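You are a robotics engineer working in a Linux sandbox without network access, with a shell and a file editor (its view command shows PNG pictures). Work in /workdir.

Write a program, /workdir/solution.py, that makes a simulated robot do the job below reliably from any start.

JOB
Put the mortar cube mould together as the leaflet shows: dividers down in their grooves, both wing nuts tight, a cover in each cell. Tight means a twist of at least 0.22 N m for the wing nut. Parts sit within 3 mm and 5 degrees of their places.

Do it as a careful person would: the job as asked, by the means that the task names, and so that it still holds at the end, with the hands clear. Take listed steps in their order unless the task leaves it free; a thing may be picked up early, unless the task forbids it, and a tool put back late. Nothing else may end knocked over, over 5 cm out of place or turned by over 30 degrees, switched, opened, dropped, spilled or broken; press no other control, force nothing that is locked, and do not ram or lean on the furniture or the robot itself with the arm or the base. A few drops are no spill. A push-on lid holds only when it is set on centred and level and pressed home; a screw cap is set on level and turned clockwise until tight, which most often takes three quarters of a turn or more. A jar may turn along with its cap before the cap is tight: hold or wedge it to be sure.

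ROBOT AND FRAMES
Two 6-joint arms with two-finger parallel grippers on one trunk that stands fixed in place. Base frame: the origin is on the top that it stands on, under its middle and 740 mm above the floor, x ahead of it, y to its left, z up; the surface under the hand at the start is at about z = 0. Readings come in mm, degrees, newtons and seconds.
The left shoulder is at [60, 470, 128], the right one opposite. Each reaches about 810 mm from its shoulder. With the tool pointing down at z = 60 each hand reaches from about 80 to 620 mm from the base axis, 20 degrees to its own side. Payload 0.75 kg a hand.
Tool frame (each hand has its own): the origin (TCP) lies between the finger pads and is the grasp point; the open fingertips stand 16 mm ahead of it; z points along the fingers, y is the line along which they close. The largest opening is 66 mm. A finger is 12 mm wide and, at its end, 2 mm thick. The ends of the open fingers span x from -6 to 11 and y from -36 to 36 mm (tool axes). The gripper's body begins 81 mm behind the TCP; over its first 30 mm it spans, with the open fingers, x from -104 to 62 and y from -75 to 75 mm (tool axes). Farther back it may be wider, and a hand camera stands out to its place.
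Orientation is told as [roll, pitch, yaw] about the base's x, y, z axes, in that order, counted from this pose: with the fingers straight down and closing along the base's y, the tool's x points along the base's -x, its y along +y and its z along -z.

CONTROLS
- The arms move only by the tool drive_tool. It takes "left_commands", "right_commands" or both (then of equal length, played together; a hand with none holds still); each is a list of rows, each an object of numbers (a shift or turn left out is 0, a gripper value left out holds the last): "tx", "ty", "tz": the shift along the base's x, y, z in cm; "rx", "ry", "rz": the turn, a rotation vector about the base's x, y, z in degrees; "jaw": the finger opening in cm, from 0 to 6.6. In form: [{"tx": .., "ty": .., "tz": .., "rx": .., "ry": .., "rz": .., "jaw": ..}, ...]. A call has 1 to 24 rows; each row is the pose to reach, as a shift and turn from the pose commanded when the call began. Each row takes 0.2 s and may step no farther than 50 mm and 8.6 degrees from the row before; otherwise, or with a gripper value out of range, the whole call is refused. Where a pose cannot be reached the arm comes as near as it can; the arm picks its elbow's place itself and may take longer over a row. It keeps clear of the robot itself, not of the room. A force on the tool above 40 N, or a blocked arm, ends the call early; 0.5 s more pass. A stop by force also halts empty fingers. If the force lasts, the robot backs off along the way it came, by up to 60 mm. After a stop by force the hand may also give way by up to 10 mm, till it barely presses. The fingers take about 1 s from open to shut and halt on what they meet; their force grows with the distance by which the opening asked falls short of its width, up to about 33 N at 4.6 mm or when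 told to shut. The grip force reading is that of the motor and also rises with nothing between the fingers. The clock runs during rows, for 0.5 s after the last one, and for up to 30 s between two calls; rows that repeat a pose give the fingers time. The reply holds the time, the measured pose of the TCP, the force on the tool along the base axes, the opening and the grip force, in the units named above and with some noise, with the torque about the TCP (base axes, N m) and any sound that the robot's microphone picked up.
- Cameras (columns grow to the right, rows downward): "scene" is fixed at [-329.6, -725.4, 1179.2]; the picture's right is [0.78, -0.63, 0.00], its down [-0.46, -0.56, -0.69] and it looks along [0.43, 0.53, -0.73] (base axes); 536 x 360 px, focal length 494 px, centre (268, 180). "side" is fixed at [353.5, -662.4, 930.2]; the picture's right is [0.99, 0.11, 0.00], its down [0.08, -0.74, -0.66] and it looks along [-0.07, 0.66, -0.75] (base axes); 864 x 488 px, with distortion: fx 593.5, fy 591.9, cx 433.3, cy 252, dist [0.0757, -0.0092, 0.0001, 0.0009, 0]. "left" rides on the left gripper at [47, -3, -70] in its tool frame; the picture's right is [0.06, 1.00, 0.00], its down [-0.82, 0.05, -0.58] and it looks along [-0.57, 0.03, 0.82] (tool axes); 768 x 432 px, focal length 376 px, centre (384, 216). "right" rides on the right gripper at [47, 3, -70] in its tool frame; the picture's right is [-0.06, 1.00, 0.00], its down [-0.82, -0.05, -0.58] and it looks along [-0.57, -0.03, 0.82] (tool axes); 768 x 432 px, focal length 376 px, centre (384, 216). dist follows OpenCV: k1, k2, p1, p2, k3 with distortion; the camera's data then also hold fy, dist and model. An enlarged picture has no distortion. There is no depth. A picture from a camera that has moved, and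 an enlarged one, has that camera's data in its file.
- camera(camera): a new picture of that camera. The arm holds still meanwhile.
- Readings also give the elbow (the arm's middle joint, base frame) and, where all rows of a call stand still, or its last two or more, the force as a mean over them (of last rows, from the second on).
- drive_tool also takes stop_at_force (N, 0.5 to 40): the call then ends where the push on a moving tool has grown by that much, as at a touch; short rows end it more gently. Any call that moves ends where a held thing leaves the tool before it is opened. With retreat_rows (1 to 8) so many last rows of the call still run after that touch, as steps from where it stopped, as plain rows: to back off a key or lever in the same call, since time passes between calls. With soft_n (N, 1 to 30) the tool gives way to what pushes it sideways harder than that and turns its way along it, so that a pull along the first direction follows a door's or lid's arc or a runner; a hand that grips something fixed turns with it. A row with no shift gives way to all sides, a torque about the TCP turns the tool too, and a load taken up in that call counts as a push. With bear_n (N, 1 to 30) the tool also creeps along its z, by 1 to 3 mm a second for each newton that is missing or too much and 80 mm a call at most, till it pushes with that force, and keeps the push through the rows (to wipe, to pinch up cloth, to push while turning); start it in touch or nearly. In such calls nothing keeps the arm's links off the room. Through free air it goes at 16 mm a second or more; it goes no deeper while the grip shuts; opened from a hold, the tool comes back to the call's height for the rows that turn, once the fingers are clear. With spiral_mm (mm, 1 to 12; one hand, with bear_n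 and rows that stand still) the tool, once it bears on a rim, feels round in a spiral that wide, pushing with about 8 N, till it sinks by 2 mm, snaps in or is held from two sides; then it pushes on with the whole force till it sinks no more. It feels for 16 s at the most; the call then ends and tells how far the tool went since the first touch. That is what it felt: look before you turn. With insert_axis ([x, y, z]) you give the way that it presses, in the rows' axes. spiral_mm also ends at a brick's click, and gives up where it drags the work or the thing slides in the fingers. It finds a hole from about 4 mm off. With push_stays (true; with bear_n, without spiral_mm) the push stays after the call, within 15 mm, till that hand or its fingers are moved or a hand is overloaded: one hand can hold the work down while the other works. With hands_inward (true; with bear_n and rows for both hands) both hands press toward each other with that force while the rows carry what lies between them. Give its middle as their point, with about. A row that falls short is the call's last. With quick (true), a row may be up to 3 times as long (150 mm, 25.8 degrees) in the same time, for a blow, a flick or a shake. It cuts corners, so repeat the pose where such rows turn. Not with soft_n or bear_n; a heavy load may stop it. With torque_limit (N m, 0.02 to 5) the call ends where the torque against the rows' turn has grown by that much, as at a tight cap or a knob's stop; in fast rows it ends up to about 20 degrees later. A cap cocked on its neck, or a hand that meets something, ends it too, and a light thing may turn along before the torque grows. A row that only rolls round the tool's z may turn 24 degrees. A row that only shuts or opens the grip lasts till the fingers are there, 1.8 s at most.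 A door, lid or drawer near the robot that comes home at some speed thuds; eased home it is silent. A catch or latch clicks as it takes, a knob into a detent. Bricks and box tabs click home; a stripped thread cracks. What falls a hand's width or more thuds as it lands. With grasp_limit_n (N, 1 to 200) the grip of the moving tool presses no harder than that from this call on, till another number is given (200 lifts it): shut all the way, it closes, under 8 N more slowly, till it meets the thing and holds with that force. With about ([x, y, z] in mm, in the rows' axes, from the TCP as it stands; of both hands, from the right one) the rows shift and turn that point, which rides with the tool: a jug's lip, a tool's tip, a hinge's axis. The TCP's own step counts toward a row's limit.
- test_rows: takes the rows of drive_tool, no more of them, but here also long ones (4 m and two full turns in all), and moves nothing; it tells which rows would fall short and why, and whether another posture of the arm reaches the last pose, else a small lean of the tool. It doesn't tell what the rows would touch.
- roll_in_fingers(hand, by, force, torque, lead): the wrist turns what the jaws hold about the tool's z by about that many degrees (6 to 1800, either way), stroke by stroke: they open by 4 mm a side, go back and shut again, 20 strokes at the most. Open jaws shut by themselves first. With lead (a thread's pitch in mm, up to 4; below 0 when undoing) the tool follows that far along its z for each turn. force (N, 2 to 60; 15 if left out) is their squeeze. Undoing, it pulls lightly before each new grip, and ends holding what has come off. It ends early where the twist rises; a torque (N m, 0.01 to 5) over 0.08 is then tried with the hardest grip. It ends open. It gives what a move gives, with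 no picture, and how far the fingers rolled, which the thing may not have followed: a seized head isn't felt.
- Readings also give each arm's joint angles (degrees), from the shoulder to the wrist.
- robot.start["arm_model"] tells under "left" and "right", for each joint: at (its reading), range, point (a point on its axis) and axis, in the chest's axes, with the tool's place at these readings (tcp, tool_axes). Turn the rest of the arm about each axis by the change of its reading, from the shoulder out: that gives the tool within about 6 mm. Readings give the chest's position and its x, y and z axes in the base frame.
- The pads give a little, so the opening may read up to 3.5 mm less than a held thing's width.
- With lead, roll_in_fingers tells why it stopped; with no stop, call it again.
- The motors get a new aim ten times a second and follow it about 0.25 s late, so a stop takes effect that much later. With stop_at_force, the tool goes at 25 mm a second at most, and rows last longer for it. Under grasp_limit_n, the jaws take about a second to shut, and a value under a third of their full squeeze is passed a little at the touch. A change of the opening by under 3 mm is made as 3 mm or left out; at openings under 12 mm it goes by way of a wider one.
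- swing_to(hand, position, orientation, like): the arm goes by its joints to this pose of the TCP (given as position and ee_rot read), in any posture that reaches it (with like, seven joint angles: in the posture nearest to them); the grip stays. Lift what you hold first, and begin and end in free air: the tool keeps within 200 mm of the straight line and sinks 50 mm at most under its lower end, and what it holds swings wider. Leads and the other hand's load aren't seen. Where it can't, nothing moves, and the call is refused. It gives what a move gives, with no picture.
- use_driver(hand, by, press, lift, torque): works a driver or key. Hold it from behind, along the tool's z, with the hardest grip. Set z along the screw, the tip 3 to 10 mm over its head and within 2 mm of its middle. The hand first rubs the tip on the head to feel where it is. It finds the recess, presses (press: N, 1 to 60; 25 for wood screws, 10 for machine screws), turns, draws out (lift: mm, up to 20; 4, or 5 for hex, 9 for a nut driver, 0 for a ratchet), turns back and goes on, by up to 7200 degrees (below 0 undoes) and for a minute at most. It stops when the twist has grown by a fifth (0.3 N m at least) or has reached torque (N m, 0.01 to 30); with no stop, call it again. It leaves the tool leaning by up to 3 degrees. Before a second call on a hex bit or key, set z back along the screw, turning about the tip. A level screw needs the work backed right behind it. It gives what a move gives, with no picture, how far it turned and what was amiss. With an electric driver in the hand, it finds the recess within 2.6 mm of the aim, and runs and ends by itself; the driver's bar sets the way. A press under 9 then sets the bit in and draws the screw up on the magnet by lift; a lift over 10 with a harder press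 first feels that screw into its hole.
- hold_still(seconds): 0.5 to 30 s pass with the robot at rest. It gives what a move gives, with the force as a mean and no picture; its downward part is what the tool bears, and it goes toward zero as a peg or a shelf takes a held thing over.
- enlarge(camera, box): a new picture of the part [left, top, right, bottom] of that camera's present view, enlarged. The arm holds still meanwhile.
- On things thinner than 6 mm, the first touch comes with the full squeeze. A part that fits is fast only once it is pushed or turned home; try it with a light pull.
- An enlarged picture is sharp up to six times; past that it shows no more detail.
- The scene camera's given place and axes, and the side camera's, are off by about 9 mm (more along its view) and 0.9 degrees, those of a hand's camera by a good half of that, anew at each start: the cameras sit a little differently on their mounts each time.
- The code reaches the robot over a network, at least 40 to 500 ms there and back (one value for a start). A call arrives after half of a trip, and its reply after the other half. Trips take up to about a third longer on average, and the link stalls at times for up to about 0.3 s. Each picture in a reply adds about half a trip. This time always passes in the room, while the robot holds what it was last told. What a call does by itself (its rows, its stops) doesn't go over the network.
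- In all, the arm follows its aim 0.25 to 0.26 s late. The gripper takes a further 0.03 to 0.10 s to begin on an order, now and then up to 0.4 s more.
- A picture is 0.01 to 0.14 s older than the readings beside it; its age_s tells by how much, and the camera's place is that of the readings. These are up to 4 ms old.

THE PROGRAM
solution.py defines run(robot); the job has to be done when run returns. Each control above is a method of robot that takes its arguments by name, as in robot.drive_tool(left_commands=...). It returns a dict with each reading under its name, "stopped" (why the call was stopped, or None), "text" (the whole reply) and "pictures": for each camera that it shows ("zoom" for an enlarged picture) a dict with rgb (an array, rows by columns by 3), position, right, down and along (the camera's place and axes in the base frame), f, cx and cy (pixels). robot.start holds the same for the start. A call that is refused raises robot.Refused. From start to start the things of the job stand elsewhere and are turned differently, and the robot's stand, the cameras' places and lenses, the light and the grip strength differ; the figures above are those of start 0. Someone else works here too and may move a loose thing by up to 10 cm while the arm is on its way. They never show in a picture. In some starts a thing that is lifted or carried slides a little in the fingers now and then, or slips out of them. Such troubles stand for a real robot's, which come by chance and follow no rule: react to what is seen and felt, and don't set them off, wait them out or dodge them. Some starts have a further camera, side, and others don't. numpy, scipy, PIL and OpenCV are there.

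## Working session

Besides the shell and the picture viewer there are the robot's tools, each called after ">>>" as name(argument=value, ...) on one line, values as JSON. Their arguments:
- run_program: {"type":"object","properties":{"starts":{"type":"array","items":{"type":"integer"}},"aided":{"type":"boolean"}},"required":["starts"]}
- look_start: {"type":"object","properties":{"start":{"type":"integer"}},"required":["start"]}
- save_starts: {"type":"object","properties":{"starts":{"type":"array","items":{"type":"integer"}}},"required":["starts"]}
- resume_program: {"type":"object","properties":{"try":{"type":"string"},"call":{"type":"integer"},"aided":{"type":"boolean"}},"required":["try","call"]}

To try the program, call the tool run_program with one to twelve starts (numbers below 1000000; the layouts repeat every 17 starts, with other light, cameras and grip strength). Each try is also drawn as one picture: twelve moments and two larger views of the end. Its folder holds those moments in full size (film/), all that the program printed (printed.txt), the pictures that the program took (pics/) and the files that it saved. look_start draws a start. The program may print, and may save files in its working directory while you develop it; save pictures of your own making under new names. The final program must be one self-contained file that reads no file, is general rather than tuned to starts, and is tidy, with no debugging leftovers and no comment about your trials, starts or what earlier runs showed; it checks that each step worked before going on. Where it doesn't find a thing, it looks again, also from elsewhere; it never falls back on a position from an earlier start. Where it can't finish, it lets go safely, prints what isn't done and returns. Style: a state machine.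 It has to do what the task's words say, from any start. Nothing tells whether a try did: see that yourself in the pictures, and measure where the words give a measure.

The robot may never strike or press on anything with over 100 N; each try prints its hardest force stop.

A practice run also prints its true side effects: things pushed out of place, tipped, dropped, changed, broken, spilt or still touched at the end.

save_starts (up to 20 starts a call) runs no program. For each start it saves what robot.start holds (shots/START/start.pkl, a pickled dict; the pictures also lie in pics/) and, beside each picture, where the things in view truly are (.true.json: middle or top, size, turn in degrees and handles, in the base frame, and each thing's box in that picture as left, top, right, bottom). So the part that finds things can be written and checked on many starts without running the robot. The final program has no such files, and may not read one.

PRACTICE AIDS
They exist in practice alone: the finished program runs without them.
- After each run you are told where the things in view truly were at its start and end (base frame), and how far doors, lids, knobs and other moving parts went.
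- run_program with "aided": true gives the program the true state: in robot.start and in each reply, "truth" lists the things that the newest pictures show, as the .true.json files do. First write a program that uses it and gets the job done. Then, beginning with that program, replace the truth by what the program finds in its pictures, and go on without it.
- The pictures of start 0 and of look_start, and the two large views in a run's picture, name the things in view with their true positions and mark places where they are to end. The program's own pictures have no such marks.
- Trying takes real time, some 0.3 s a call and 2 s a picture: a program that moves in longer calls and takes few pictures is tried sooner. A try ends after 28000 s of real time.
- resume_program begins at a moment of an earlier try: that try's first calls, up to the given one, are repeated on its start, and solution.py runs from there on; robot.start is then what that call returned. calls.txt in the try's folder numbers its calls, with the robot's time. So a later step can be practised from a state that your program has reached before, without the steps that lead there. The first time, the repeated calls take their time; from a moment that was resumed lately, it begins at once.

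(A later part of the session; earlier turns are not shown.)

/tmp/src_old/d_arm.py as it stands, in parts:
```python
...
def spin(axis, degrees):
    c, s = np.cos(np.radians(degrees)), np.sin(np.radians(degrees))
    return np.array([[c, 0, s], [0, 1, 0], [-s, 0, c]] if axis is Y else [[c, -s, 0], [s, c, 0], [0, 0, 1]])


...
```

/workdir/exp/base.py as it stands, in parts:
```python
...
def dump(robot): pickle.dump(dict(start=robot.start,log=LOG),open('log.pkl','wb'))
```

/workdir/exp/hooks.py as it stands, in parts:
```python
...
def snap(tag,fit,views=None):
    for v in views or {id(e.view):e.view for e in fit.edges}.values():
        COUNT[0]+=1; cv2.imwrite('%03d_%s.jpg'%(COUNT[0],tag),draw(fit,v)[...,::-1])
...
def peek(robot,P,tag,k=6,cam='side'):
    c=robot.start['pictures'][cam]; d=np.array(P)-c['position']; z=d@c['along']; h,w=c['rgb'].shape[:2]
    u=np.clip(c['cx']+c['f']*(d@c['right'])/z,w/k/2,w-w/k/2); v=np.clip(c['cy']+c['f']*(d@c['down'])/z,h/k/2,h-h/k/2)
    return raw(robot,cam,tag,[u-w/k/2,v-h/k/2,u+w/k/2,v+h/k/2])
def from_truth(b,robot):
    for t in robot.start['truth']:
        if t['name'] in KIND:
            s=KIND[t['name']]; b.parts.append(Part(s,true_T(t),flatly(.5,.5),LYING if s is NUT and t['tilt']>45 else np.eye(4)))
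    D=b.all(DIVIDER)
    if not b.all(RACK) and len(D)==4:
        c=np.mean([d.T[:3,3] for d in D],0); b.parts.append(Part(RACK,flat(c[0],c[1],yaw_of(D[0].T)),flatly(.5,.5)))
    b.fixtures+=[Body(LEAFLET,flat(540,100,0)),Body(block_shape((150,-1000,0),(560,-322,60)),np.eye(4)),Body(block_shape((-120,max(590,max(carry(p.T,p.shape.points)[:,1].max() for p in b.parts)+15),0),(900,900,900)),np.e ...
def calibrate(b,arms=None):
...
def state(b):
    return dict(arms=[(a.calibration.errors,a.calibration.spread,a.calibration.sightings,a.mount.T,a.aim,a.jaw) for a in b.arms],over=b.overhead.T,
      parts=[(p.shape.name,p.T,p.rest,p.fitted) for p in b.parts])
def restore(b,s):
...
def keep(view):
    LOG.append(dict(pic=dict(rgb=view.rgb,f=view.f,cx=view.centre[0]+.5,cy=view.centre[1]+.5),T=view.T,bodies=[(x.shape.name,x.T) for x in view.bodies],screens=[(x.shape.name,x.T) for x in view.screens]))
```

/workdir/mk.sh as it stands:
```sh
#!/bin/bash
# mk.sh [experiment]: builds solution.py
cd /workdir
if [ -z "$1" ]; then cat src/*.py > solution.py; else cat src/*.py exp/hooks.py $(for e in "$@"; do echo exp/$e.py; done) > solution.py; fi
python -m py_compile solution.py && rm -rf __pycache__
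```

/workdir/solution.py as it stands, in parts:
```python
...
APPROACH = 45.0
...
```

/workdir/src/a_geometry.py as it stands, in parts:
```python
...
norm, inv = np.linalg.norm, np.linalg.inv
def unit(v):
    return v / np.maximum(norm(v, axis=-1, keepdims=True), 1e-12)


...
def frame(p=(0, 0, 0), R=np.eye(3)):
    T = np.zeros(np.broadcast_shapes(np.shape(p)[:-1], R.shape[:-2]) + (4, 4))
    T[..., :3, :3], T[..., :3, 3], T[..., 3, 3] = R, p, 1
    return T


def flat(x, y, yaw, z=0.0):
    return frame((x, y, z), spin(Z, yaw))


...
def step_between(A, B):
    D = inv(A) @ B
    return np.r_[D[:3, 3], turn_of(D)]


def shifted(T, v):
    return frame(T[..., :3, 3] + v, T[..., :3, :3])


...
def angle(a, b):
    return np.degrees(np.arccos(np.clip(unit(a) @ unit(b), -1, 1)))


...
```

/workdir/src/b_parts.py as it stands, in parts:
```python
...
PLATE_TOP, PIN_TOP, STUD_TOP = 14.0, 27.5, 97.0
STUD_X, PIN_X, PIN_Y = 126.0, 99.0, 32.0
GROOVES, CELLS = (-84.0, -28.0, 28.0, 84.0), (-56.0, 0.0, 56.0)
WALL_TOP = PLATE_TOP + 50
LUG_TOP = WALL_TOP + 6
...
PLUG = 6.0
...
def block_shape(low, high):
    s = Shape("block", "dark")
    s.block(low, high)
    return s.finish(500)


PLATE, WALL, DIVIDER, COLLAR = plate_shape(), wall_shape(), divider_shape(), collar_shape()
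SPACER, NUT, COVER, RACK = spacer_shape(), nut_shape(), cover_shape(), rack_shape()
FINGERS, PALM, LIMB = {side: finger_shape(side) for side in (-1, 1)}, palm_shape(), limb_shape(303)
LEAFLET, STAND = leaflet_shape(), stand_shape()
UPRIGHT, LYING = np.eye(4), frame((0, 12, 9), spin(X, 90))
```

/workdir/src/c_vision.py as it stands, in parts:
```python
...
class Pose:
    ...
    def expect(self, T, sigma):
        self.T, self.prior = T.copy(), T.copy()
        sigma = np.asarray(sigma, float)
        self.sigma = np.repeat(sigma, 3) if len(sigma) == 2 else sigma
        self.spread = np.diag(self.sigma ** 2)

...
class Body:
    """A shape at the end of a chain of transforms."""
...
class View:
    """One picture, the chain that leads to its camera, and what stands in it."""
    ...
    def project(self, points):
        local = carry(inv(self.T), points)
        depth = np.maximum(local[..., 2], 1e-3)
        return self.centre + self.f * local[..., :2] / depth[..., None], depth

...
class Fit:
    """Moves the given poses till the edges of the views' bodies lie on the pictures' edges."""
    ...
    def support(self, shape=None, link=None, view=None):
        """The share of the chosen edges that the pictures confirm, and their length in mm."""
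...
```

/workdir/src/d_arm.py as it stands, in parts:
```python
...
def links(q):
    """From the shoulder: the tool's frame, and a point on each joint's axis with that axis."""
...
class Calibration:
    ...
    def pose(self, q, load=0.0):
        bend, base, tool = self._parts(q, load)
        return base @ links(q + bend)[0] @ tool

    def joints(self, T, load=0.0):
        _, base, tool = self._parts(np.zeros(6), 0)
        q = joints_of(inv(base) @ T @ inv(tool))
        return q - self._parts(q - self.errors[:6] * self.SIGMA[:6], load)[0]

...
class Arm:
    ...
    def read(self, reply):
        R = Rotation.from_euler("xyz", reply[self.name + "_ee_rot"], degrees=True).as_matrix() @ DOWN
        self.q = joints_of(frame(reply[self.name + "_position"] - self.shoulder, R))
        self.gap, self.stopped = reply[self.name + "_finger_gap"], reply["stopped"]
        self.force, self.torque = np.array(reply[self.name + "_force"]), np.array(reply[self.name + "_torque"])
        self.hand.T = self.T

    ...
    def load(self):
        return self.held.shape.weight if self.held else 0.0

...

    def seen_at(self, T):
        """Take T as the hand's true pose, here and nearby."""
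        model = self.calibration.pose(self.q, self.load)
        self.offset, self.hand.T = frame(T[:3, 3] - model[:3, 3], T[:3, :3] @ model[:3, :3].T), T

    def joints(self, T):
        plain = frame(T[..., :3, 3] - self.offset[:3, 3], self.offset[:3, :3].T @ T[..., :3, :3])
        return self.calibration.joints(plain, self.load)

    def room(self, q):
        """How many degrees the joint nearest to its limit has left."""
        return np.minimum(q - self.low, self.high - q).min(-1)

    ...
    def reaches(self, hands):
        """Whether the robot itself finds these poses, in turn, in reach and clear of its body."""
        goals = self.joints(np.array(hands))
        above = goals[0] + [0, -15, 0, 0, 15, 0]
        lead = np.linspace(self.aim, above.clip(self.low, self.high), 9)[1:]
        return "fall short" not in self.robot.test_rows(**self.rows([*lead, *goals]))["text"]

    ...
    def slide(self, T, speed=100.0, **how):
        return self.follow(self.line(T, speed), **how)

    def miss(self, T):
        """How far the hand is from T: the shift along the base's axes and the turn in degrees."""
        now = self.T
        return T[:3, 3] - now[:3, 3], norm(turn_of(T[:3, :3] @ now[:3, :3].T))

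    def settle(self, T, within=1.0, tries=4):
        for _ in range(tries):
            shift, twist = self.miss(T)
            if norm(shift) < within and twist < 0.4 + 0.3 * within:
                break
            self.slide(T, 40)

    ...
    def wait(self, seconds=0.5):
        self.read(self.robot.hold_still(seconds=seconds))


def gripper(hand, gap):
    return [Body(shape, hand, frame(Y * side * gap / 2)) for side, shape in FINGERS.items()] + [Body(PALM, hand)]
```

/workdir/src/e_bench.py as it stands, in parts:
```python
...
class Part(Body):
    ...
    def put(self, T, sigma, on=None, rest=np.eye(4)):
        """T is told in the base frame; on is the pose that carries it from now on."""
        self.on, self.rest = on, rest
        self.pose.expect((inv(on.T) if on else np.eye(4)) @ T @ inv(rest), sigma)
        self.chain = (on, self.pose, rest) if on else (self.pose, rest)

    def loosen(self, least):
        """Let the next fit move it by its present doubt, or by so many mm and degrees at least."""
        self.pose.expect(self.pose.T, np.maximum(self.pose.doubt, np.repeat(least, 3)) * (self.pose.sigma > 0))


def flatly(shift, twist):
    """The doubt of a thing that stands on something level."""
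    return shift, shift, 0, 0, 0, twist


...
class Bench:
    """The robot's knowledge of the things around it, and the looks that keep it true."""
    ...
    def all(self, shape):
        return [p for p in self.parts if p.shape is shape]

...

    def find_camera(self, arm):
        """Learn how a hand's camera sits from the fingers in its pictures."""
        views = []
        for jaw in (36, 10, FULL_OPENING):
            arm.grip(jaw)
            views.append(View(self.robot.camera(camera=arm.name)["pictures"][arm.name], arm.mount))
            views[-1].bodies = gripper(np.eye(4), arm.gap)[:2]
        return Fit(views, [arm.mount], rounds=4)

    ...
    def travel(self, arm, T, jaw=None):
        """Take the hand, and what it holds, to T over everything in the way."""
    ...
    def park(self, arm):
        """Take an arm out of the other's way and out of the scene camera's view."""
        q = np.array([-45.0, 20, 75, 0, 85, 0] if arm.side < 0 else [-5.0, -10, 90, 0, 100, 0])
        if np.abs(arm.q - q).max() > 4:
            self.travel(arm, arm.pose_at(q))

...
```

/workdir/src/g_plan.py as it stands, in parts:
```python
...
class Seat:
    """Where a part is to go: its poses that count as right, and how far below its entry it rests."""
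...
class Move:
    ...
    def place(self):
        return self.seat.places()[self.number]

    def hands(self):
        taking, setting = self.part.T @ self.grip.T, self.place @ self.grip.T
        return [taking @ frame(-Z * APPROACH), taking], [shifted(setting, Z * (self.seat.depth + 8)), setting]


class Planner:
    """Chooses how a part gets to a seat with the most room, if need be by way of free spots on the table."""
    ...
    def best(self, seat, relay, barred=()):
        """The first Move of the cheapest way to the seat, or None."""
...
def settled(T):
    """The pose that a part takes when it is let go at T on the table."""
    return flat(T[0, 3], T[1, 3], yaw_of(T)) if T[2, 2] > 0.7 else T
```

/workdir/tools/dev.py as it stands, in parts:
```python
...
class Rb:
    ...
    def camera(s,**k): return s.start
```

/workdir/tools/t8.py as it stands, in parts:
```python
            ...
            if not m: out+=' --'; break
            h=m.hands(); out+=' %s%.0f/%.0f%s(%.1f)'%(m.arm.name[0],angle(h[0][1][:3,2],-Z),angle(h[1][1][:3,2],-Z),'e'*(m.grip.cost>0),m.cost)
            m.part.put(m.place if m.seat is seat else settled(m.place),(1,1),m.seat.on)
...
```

```bash
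cd /workdir; python - <<'E'
def sub(f,a,b,n=1):
    s=open(f).read(); assert s.count(a)>=1,(f,a); open(f,'w').write(s.replace(a,b) if n==0 else s.replace(a,b,n))
E='src/e_bench.py'
sub(E,"    def find_camera(",'''    def screens(self):
        return self.fixtures + [body for arm in self.arms for body in gripper(arm.hand, arm.gap) + arm.limbs()]

    def scene_view(self, point, zoom):
        """An enlarged picture of the scene camera round a point."""
        whole = View(self.scene, self.overhead)
        half = whole.size / zoom / 2
        middle = whole.project(point)[0].clip(half, whole.size - half)
        reply = self.robot.enlarge(camera="scene", box=[*map(float, middle - half), *map(float, middle + half)])
        view = View(reply["pictures"]["zoom"], self.overhead)
        view.bodies, view.screens = list(self.parts), self.screens()
        return view

    def find_camera(''')
sub('src/d_arm.py',"    def seen_at(",'''    def limbs(self):
        ends = links(self.q)[1][1:4] + self.shoulder
        across = spin(Z, self.q[0]) @ Y
        return [Body(LIMB, frame(a, np.c_[np.cross(across, unit(b - a)), across, unit(b - a)]))
                for a, b in zip(ends, ends[1:])]

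    def seen_at(''')
E
cat > exp/skills.py <<'E'
def half_turns(x,y,z,step): return [flat(x,y,a,z) for a in range(0,360,step)]
def seats(plate):
    on=plate.pose
    return [Seat(WALL,[flat(0,s*PIN_Y,90-90*s,PLATE_TOP)],PIN_TOP-PLATE_TOP,on) for s in (1,-1)]+[Seat(DIVIDER,half_turns(x,0,PLATE_TOP,180),50,on) for x in GROOVES]+[Seat(COLLAR,half_turns(0,0,WALL_TOP,180),STUD_TOP-WALL_TOP,on)]+[Seat(SPACER,half_turns(s*STUD_X,0,LUG_TOP,15),STUD_TOP-LUG_TOP,on) for s in (1,-1)]+[Seat(NUT,half_turns(s*STUD_X,0,STUD_TOP-1,15),2,on) for s in (1,-1)]+[Seat(COVER,half_turns(x,0,WALL_TOP-PLUG,90),20+PLUG,on) for x in CELLS]
def fit_scene(b):
    P=b.all(PLATE)[0].T[:3,3]; f=Fit([b.scene_view(P,2.5),b.scene_view(P,5)],[b.overhead],rounds=4); print('scene',step_between(b.overhead.prior,b.overhead.T),np.array(f.support()))
def pick(b,arm,part,grip):
    for other in b.arms:
        if other is not arm: b.park(other)
    b.travel(arm,part.T@grip.T@frame(-Z*APPROACH),grip.opening)
    part.loosen((1.5,1.5)); was=part.T; f=b.look(arm,[part]); snap('pre',f); print(' look',step_between(was,part.T),np.array(f.support(link=part.pose)))
    T=part.T@grip.T
    arm.slide(T@frame(-Z*12),100); arm.settle(T@frame(-Z*12),1.2,2); arm.slide(T,50); arm.settle(T,1.5,2); print(' at',*arm.miss(T))
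    arm.grip(0); arm.wait(); print(' gap',arm.gap,'miss',*arm.miss(T))
    arm.held=part; part.put(arm.T@inv(grip.T),(2,3),arm.hand)
    arm.slide(shifted(arm.T,Z*25),60); print(' F',arm.force)
    was=part.pose.T; f=b.look(arm,[part]); snap('held',f); print(' held',step_between(was,part.pose.T),part.pose.doubt,np.array(f.support(link=part.pose)),'gap',arm.gap)
def hover(b,arm,part,T,tag='hover'):
    part.loosen((.7,1.)); was=part.pose.T; h=arm.T
    b.overhead.expect(b.overhead.T,(.5,.03))
    sv=b.scene_view(part.T[:3,3],4 if part.shape.radius>80 else 6)
    f=b.look(arm,[part],[sv]); snap(tag,f); print(' ',tag,step_between(was,part.pose.T),part.pose.doubt,'hand',step_between(h,arm.T),np.array(f.support(link=part.pose)),np.array(f.support(view=sv)),'off',step_between(T,part.T))
def insert(b,m):
    arm,part,seat,grip=m.arm,m.part,m.seat,m.grip; early=grip.early
    hand=lambda z:shifted(m.place,Z*z)@inv(inv(arm.T)@part.T)
    off=lambda:step_between(m.place,part.T)
    b.travel(arm,hand(seat.depth+10)); hover(b,arm,part,m.place)
    for k in range(4 if seat.on else 0):
        arm.slide(hand(seat.depth+5),30); arm.settle(hand(seat.depth+5),.7,2)
        if k==0: hover(b,arm,part,m.place)
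        arm.slide(hand(seat.depth+1),20,relax=False); print('  entry',off())
        arm.slide(hand(seat.depth-8),15,relax=False,free=False); print('  in',off(),arm.force)
        if off()[2]<seat.depth-4: break
    arm.slide(hand(early-3),30,relax=False,free=False); print('  down',off(),arm.force)
    hover(b,arm,part,m.place,'down')
    arm.grip(grip.opening); arm.held=None
    if seat.on: part.put(m.place,(1,1),seat.on)
    else: T=settled(m.place); part.put(T,flatly(3,5),rest=UPRIGHT if T[2,2]>.7 else LYING)
    arm.slide(arm.T@frame(-Z*45),60); f=b.look(arm,[part]); snap('after',f); print('  after',off(),np.array(f.support(link=part.pose))); part.fitted=bool(seat.on)
def plan(b,seat):
    for relay in (False,True):
        ms=[m for p in b.all(seat.shape) if not p.fitted and (m:=Planner(b,p).best(seat,relay))]
        m=min(ms,key=lambda m:m.cost) if ms else None
        if m and m.cost<8: break
    h=m.hands(); print(seat.shape.name,'%s%.0f/%.0f%s(%.1f)'%(m.arm.name[0],angle(h[0][1][:3,2],-Z),angle(h[1][1][:3,2],-Z),'e'*(m.grip.cost>0),m.cost),m.seat is seat,m.arm.reaches(h[0]),m.arm.reaches(h[1]))
    return m
def do(b,seat):
    while True:
        m=plan(b,seat); pick(b,m.arm,m.part,m.grip); insert(b,m)
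        if m.seat is seat: return
def logging(b):
    old=b.look
    def look(arm,*a,**k):
        f=old(arm,*a,**k)
        for v in {id(e.view):e.view for e in f.edges}.values(): keep(v)
        return f
    b.look=look
E
cat > exp/e7.py <<'E'
def run(robot):
    b=Bench(robot); from_truth(b,robot); logging(b)
    b.park(b.arms[1]); calibrate(b); fit_scene(b); S=seats(b.all(PLATE)[0])
    try:
        for s in S[:9]: do(b,s)
        for a in b.arms: b.park(a)
        pickle.dump(state(b),open('state.pkl','wb'))
    finally: pickle.dump(LOG,open('log.pkl','wb'))
E
./mk.sh skills e7
```

```text
(no output)
```

>>> run_program(starts=[2], aided=true)

```text
start 2: the program ran to its end; ended at 585 s after 341 calls; force stops 0; side effects: none; picture: runs/017_start2/film.png
truly, at the start (base frame, mm): mould plate middle [345.0, 42.0, 49.0], turned 88.0 degrees; mould wall middle [493.0, 240.0, 25.0], turned -100.0 degrees; mould wall middle [475.0, -25.0, 25.0], turned 87.0 degrees; divider middle [231.0, 402.0, 31.0], turned -71.0 degrees; divider middle [243.0, 368.0, 31.0], turned -71.0 degrees; divider middle [255.0, 334.0, 31.0], turned -71.0 degrees; divider middle [267.0, 300.0, 31.0], turned -71.0 degrees; filling collar middle [391.0, -209.0, 10.0], turned 169.0 degrees; spacer middle [230.0, 215.0, 10.0], turned 120.0 degrees; spacer middle [186.0, -112.0, 10.0], turned -54.0 degrees; cell cover middle [403.0, 310.0, 20.0], turned 8.0 degrees; cell cover middle [269.0, 485.0, 20.0], turned -111.0 degrees; cell cover middle [448.0, 521.0, 20.0], turned -17.0 degrees; wing nut middle [242.0, -32.0, 9.0], turned -150.0 degrees; wing nut middle [189.0, 114.0, 9.0], turned 159.0 degrees; pier brick middle [438.0, -359.0, 17.0], turned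 93.0 degrees
truly, at the end (base frame, mm): mould plate middle [345.0, 42.0, 49.0], turned 88.0 degrees; mould wall middle [313.0, 43.0, 39.0], turned 88.0 degrees; mould wall middle [377.0, 41.0, 39.0], turned -92.0 degrees; divider middle [348.0, 126.0, 39.0], turned -92.0 degrees; divider middle [346.0, 70.0, 39.0], turned -92.0 degrees; divider middle [344.0, 14.0, 39.0], turned 88.0 degrees; divider middle [343.0, -42.0, 39.0], turned 88.0 degrees; filling collar middle [345.0, 43.0, 74.0], turned 89.0 degrees; spacer middle [348.0, 168.0, 80.0], turned 149.0 degrees; spacer middle [341.0, -84.0, 80.0], turned -90.0 degrees; cell cover middle [403.0, 310.0, 20.0], turned 8.0 degrees; cell cover middle [269.0, 485.0, 20.0], turned -111.0 degrees; cell cover middle [448.0, 521.0, 20.0], turned -17.0 degrees; wing nut middle [242.0, -32.0, 9.0], turned -150.0 degrees; wing nut middle [189.0, 114.0, 9.0], turned 159.0 degrees; keystone middle [474.0, -780.0, 36.0], turned -95.0 degrees
  2.8 10.1]
  down [-0.91  0.08  0.67 -0.25  0.25  0.02] [0.18 0.05 0.1  0.15 0.13 0.05] hand [ 0.48 -0.37 -0.64 -0.19  0.24  0.06] [  0.88 748.44] [   0.85 1347.52] off [ 0.56 -0.18  0.89 -0.36 -0.05 -0.26]
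  after [ 0.31 -0.1   1.06 -0.61 -0.28 -0.26] [  0.87 587.84]
spacer l0/0(2.2) True True True
 look [-0.03  0.18  0.    0.    0.    0.  ] [  0.82 139.32]
 at [0.9  0.08 0.04] 0.13092464449627206
 gap 20.9 miss [ 0.72 -0.22  0.05] 0.11176345948610868
 F [ 2.1 -1.6 -0.3]
 held [ 0.07 -0.4  -0.5  -0.09 -0.06  0.  ] [0.11 0.15 0.28 0.38 0.37 3.  ] [  0.91 128.61] gap 20.9
  hover [ 0.15 -0.08 -0.05 -0.12 -0.28  0.  ] [0.09 0.13 0.23 0.3  0.31 3.  ] hand [-0.47  0.26 -1.5  -0.27  0.25  0.  ] [  0.93 169.53] [   0.88 1270.8 ] off [ 1.17  1.33 38.75  0.22 -0.35 -0.18]
  hover [-0.06 -0.01 -0.03  0.01  0.28  0.  ] [0.08 0.13 0.23 0.3  0.29 3.  ] hand [ 0.38 -0.09 -0.09 -0.04 -0.01 -0.02] [  0.92 171.11] [   0.88 1252.77] off [-0.51  0.48 32.37  0.19  0.28  0.01]
  entry [-0.53 -1.59 28.54 -0.3   0.15 -0.09]
  in [ 0.16  0.13 18.33 -0.   -0.13 -0.03] [ 2.6 -2.3  6. ]
  down [-0.48  0.23  0.33  0.06 -0.03  0.05] [ 4.9 -5.  18.3]
  down [-0.02 -0.01 -0.13  0.42  0.36  0.  ] [0.1  0.15 0.26 0.35 0.34 3.  ] hand [-0.05 -0.29  0.46 -0.04 -0.01  0.02] [  0.86 114.66] [   0.88 1357.39] off [-0.77  0.16 -0.26  0.47  0.29  0.03]
  after [-0.27  0.17  0.05  0.54  0.09 -0.  ] [  0.88 129.56]
spacer r0/0(2.4) True True True
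 look [0.2  0.58 0.   0.   0.   0.  ] [  0.91 138.78]
 at [0.98 0.95 0.6 ] 0.2146355838863318
 gap 20.2 miss [0.99 0.74 0.6 ] 0.1613045488809825
 F [3.5 6.1 0. ]
 held [0.77 0.36 0.16 0.17 0.04 0.  ] [0.15 0.1  0.27 0.34 0.37 3.  ] [  0.91 115.03] gap 20.2
  hover [ 0.03  0.07  0.04  0.12 -0.11  0.  ] [0.14 0.1  0.25 0.32 0.34 3.  ] hand [-0.63 -1.45 -1.78  0.18  0.34 -0.03] [  0.95 116.14] [   0.89 1221.48] off [ 1.27 -2.72 40.45 -0.26  0.4   0.37]
  hover [ 0.02 -0.03  0.01 -0.06 -0.05  0.  ] [0.14 0.1  0.25 0.32 0.35 3.  ] hand [ 0.06  0.06  0.15 -0.07 -0.15  0.05] [  0.95 107.1 ] [   0.89 1172.38] off [ 1.47 -1.49 31.53 -0.14 -0.17  0.06]
  entry [-0.05 -0.06 26.54  0.03 -0.06 -0.06]
  in [-0.25  0.05 19.25  0.21  0.2  -0.08] [1.7 1.1 5.4]
  down [-0.26  0.22 -0.86  0.25  0.27  0.2 ] [2.4 2.  9.9]
  down [ 0.05  0.06 -0.19 -0.19  0.42  0.  ] [0.34 0.27 0.33 0.72 0.67 3.  ] hand [ 0.29  0.05  0.28  0.13 -0.49  0.39] [ 0.86 72.88] [   0.85 1072.42] off [-0.32  0.25 -1.36  0.19  0.2  -0.19]
  after [ 0.35  0.04 -0.03  0.36  0.28  0.  ] [  0.66 123.8 ]
```

```bash
cd /workdir; cat > exp/e10.py <<'E'
def tru(b,tag,P):
    r=b.robot.camera(camera='side'); print('   TRUTH',tag,[{k:v for k,v in t.items() if k not in('box','name','size')} for t in r['truth'] if t['name']=='wing nut' and norm(np.array(t['centre'][:2])-P[:2])<60]); peek(b.robot,P+Z*10,tag)
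def run(robot):
    b=Bench(robot); restore(b,pickle.load(open('/workdir/runs/017_start2/state.pkl','rb'))); logging(b)
    b.fixtures+=[Body(LEAFLET,flat(540,100,0)),Body(block_shape((150,-1000,0),(560,-322,60)),np.eye(4))]
    S=seats(b.all(PLATE)[0]); seat=S[9]
    m=plan(b,seat); arm,nut=m.arm,m.part; pick(b,arm,nut,m.grip); P=m.place[:3,3]
    hand=lambda z,a=0:m.place@flat(0,0,a,z+1)@inv(inv(arm.T)@nut.T)
    off=lambda:step_between(m.place@frame(Z),nut.T)
    b.travel(arm,hand(12)); hover(b,arm,nut,m.place); arm.slide(hand(4),20); arm.settle(hand(4),.7,2); hover(b,arm,nut,m.place); tru(b,'above',P)
    for z in (1,-1,-3,-6):
        arm.slide(hand(z),15,relax=False,free=False); print(z,off(),arm.force,arm.torque)
    hover(b,arm,nut,m.place); tru(b,'on',P)
    for a in (-20,-40,-60):
        print(arm.room(arm.joints(hand(-5,a)))); arm.slide(hand(-5,a),15,relax=False,free=False); print(a,off(),arm.force,arm.torque)
    hover(b,arm,nut,m.place); tru(b,'turned',P)
    arm.slide(hand(off()[2],-60),15,free=False); arm.grip(m.grip.opening); arm.held=None; nut.put(nut.T,(1.5,3),seat.on); tru(b,'open',P)
    arm.slide(arm.T@frame(-Z*45),60); f=b.look(arm,[nut]); snap('after',f); print(off(),f.support(link=nut.pose)); tru(b,'left',P); nut.fitted=True
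    pickle.dump(state(b),open('state.pkl','wb')); pickle.dump(LOG,open('log.pkl','wb'))
E
./mk.sh skills e10; tail -1 runs/017_start2/calls.txt
```

```text
341 585.1 s drive_tool
```

>>> resume_program(try="017_start2", call=341, aided=true)

```text
start 2: the program crashed; ended at 626 s after 28 calls; force stops 0; side effects: mould nut1 is still touched; picture: runs/018_start2/film.png
truly, at the start (base frame, mm): mould plate middle [345.0, 42.0, 49.0], turned 88.0 degrees; mould wall middle [493.0, 240.0, 25.0], turned -100.0 degrees; mould wall middle [475.0, -25.0, 25.0], turned 87.0 degrees; divider middle [231.0, 402.0, 31.0], turned -71.0 degrees; divider middle [243.0, 368.0, 31.0], turned -71.0 degrees; divider middle [255.0, 334.0, 31.0], turned -71.0 degrees; divider middle [267.0, 300.0, 31.0], turned -71.0 degrees; filling collar middle [391.0, -209.0, 10.0], turned 169.0 degrees; spacer middle [230.0, 215.0, 10.0], turned 120.0 degrees; spacer middle [186.0, -112.0, 10.0], turned -54.0 degrees; cell cover middle [403.0, 310.0, 20.0], turned 8.0 degrees; cell cover middle [269.0, 485.0, 20.0], turned -111.0 degrees; cell cover middle [448.0, 521.0, 20.0], turned -17.0 degrees; wing nut middle [242.0, -32.0, 9.0], turned -150.0 degrees; wing nut middle [189.0, 114.0, 9.0], turned 159.0 degrees; pier brick middle [438.0, -359.0, 17.0], turned 93.0 degrees
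truly, at the end (base frame, mm): mould plate middle [345.0, 42.0, 49.0], turned 88.0 degrees; mould wall middle [313.0, 43.0, 39.0], turned 88.0 degrees; mould wall middle [377.0, 41.0, 39.0], turned -92.0 degrees; divider middle [348.0, 126.0, 39.0], turned -92.0 degrees; divider middle [346.0, 70.0, 39.0], turned -92.0 degrees; divider middle [344.0, 14.0, 39.0], turned 88.0 degrees; divider middle [343.0, -42.0, 39.0], turned 88.0 degrees; filling collar middle [345.0, 43.0, 74.0], turned 89.0 degrees; spacer middle [348.0, 168.0, 80.0], turned 149.0 degrees; spacer middle [341.0, -84.0, 80.0], turned -90.0 degrees; cell cover middle [403.0, 310.0, 20.0], turned 8.0 degrees; cell cover middle [269.0, 485.0, 20.0], turned -111.0 degrees; cell cover middle [448.0, 521.0, 20.0], turned -17.0 degrees; wing nut middle [242.0, -32.0, 9.0], turned -150.0 degrees; wing nut middle [349.0, 168.0, 112.0], turned -17.0 degrees; keystone middle [474.0, -780.0, 36.0], turned -95.0 degrees
wing nut l40/50(4.4) True True True
 look [-0.18  0.   -0.05  0.   -0.51 -0.  ] [  0.69 241.96]
 at [0.69 0.12 0.25] 0.07316038332323387
 gap 43.0 miss [ 0.81 -0.12  0.31] 0.14216397131709996
 F [ 1.7  0.  -3.7]
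 held [ 0.04  0.57  1.55 -0.4  -1.88  0.79] [0.1  0.11 0.3  0.27 0.39 0.22] [  0.71 217.8 ] gap 43.0
  hover [-0.21 -0.68 -2.11 -0.09  1.69 -0.63] [0.07 0.07 0.13 0.22 0.2  0.15] hand [ 1.04  0.66 -0.37 -0.02 -0.42 -0.32] [  0.66 436.61] [   0.86 1516.38] off [-1.92 -1.95 14.28  0.82  1.76 -0.66]
  hover [ 0.14 -0.04  0.04 -0.18 -0.33  0.07] [0.06 0.07 0.12 0.22 0.19 0.14] hand [-0.13  0.33  0.03  0.03  0.04  0.11] [  0.66 441.18] [   0.85 1614.98] off [ 0.83  0.4   4.59 -0.36 -0.39  0.28]
   TRUTH above [{'centre': [349.0, 168.0, 112.0], 'yaw': -17.0, 'tilt': 1, 'foot_top_z': [100.0, 125.0]}]
Traceback (most recent call last):
  File "solution.py", line 1383, in run
    b.travel(arm,hand(12)); hover(b,arm,nut,m.place); arm.slide(hand(4),20); arm.settle(hand(4),.7,2); hover(b,arm,nut,m.place); tru(b,'above',P)
                                                                                                                                 ~~~^^^^^^^^^^^^^
  File "solution.py", line 1375, in tru
    r=b.robot.camera(camera='side'); print('   TRUTH',tag,[{k:v for k,v in t.items() if k not in('box','name','size')} for t in r['truth'] if t['name']=='wing nut' and norm(np.array(t['centre'][:2])-P[:2])<60]); peek(b.robot,P+Z*10,tag)
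                                                                                                                                                                                                                    ~~~~^^^^^^^^^^^^^^^^^^^^
  File "solution.py", line 1280, in peek
    c=robot.start['pictures'][cam]; d=np.array(P)-c['position']; z=d@c['along']; h,w=c['rgb'].shape[:2]
      ~~~~~~~~~~~~~~~~~~~~~~~^^^^^
KeyError: 'side'
```

```bash
cd /workdir; ls; wc -l src/*.py exp/*.py tools/*.py
```

```text
exp
mk.sh
pics
runs
shots
solution.py
src
start0
tools
view
   227 src/a_geometry.py
   173 src/b_parts.py
   269 src/c_vision.py
   260 src/d_arm.py
   174 src/e_bench.py
   153 src/g_plan.py
    41 exp/base.py
    19 exp/e1.py
    19 exp/e10.py
    35 exp/e2.py
    39 exp/e3.py
    12 exp/e4.py
    15 exp/e5.py
     7 exp/e6.py
     8 exp/e7.py
    15 exp/e8.py
     9 exp/e9.py
    60 exp/hooks.py
    27 exp/kin.py
    57 exp/skills.py
    15 tools/common.py
     8 tools/dev.py
    15 tools/j.py
    23 tools/ortho.py
     7 tools/sh.py
    52 tools/shapes_dev.py
    20 tools/t1.py
    46 tools/t2.py
    41 tools/t3.py
    40 tools/t4.py
    15 tools/t5.py
    11 tools/t6.py
    27 tools/t7.py
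    21 tools/t8.py
  1960 total
```

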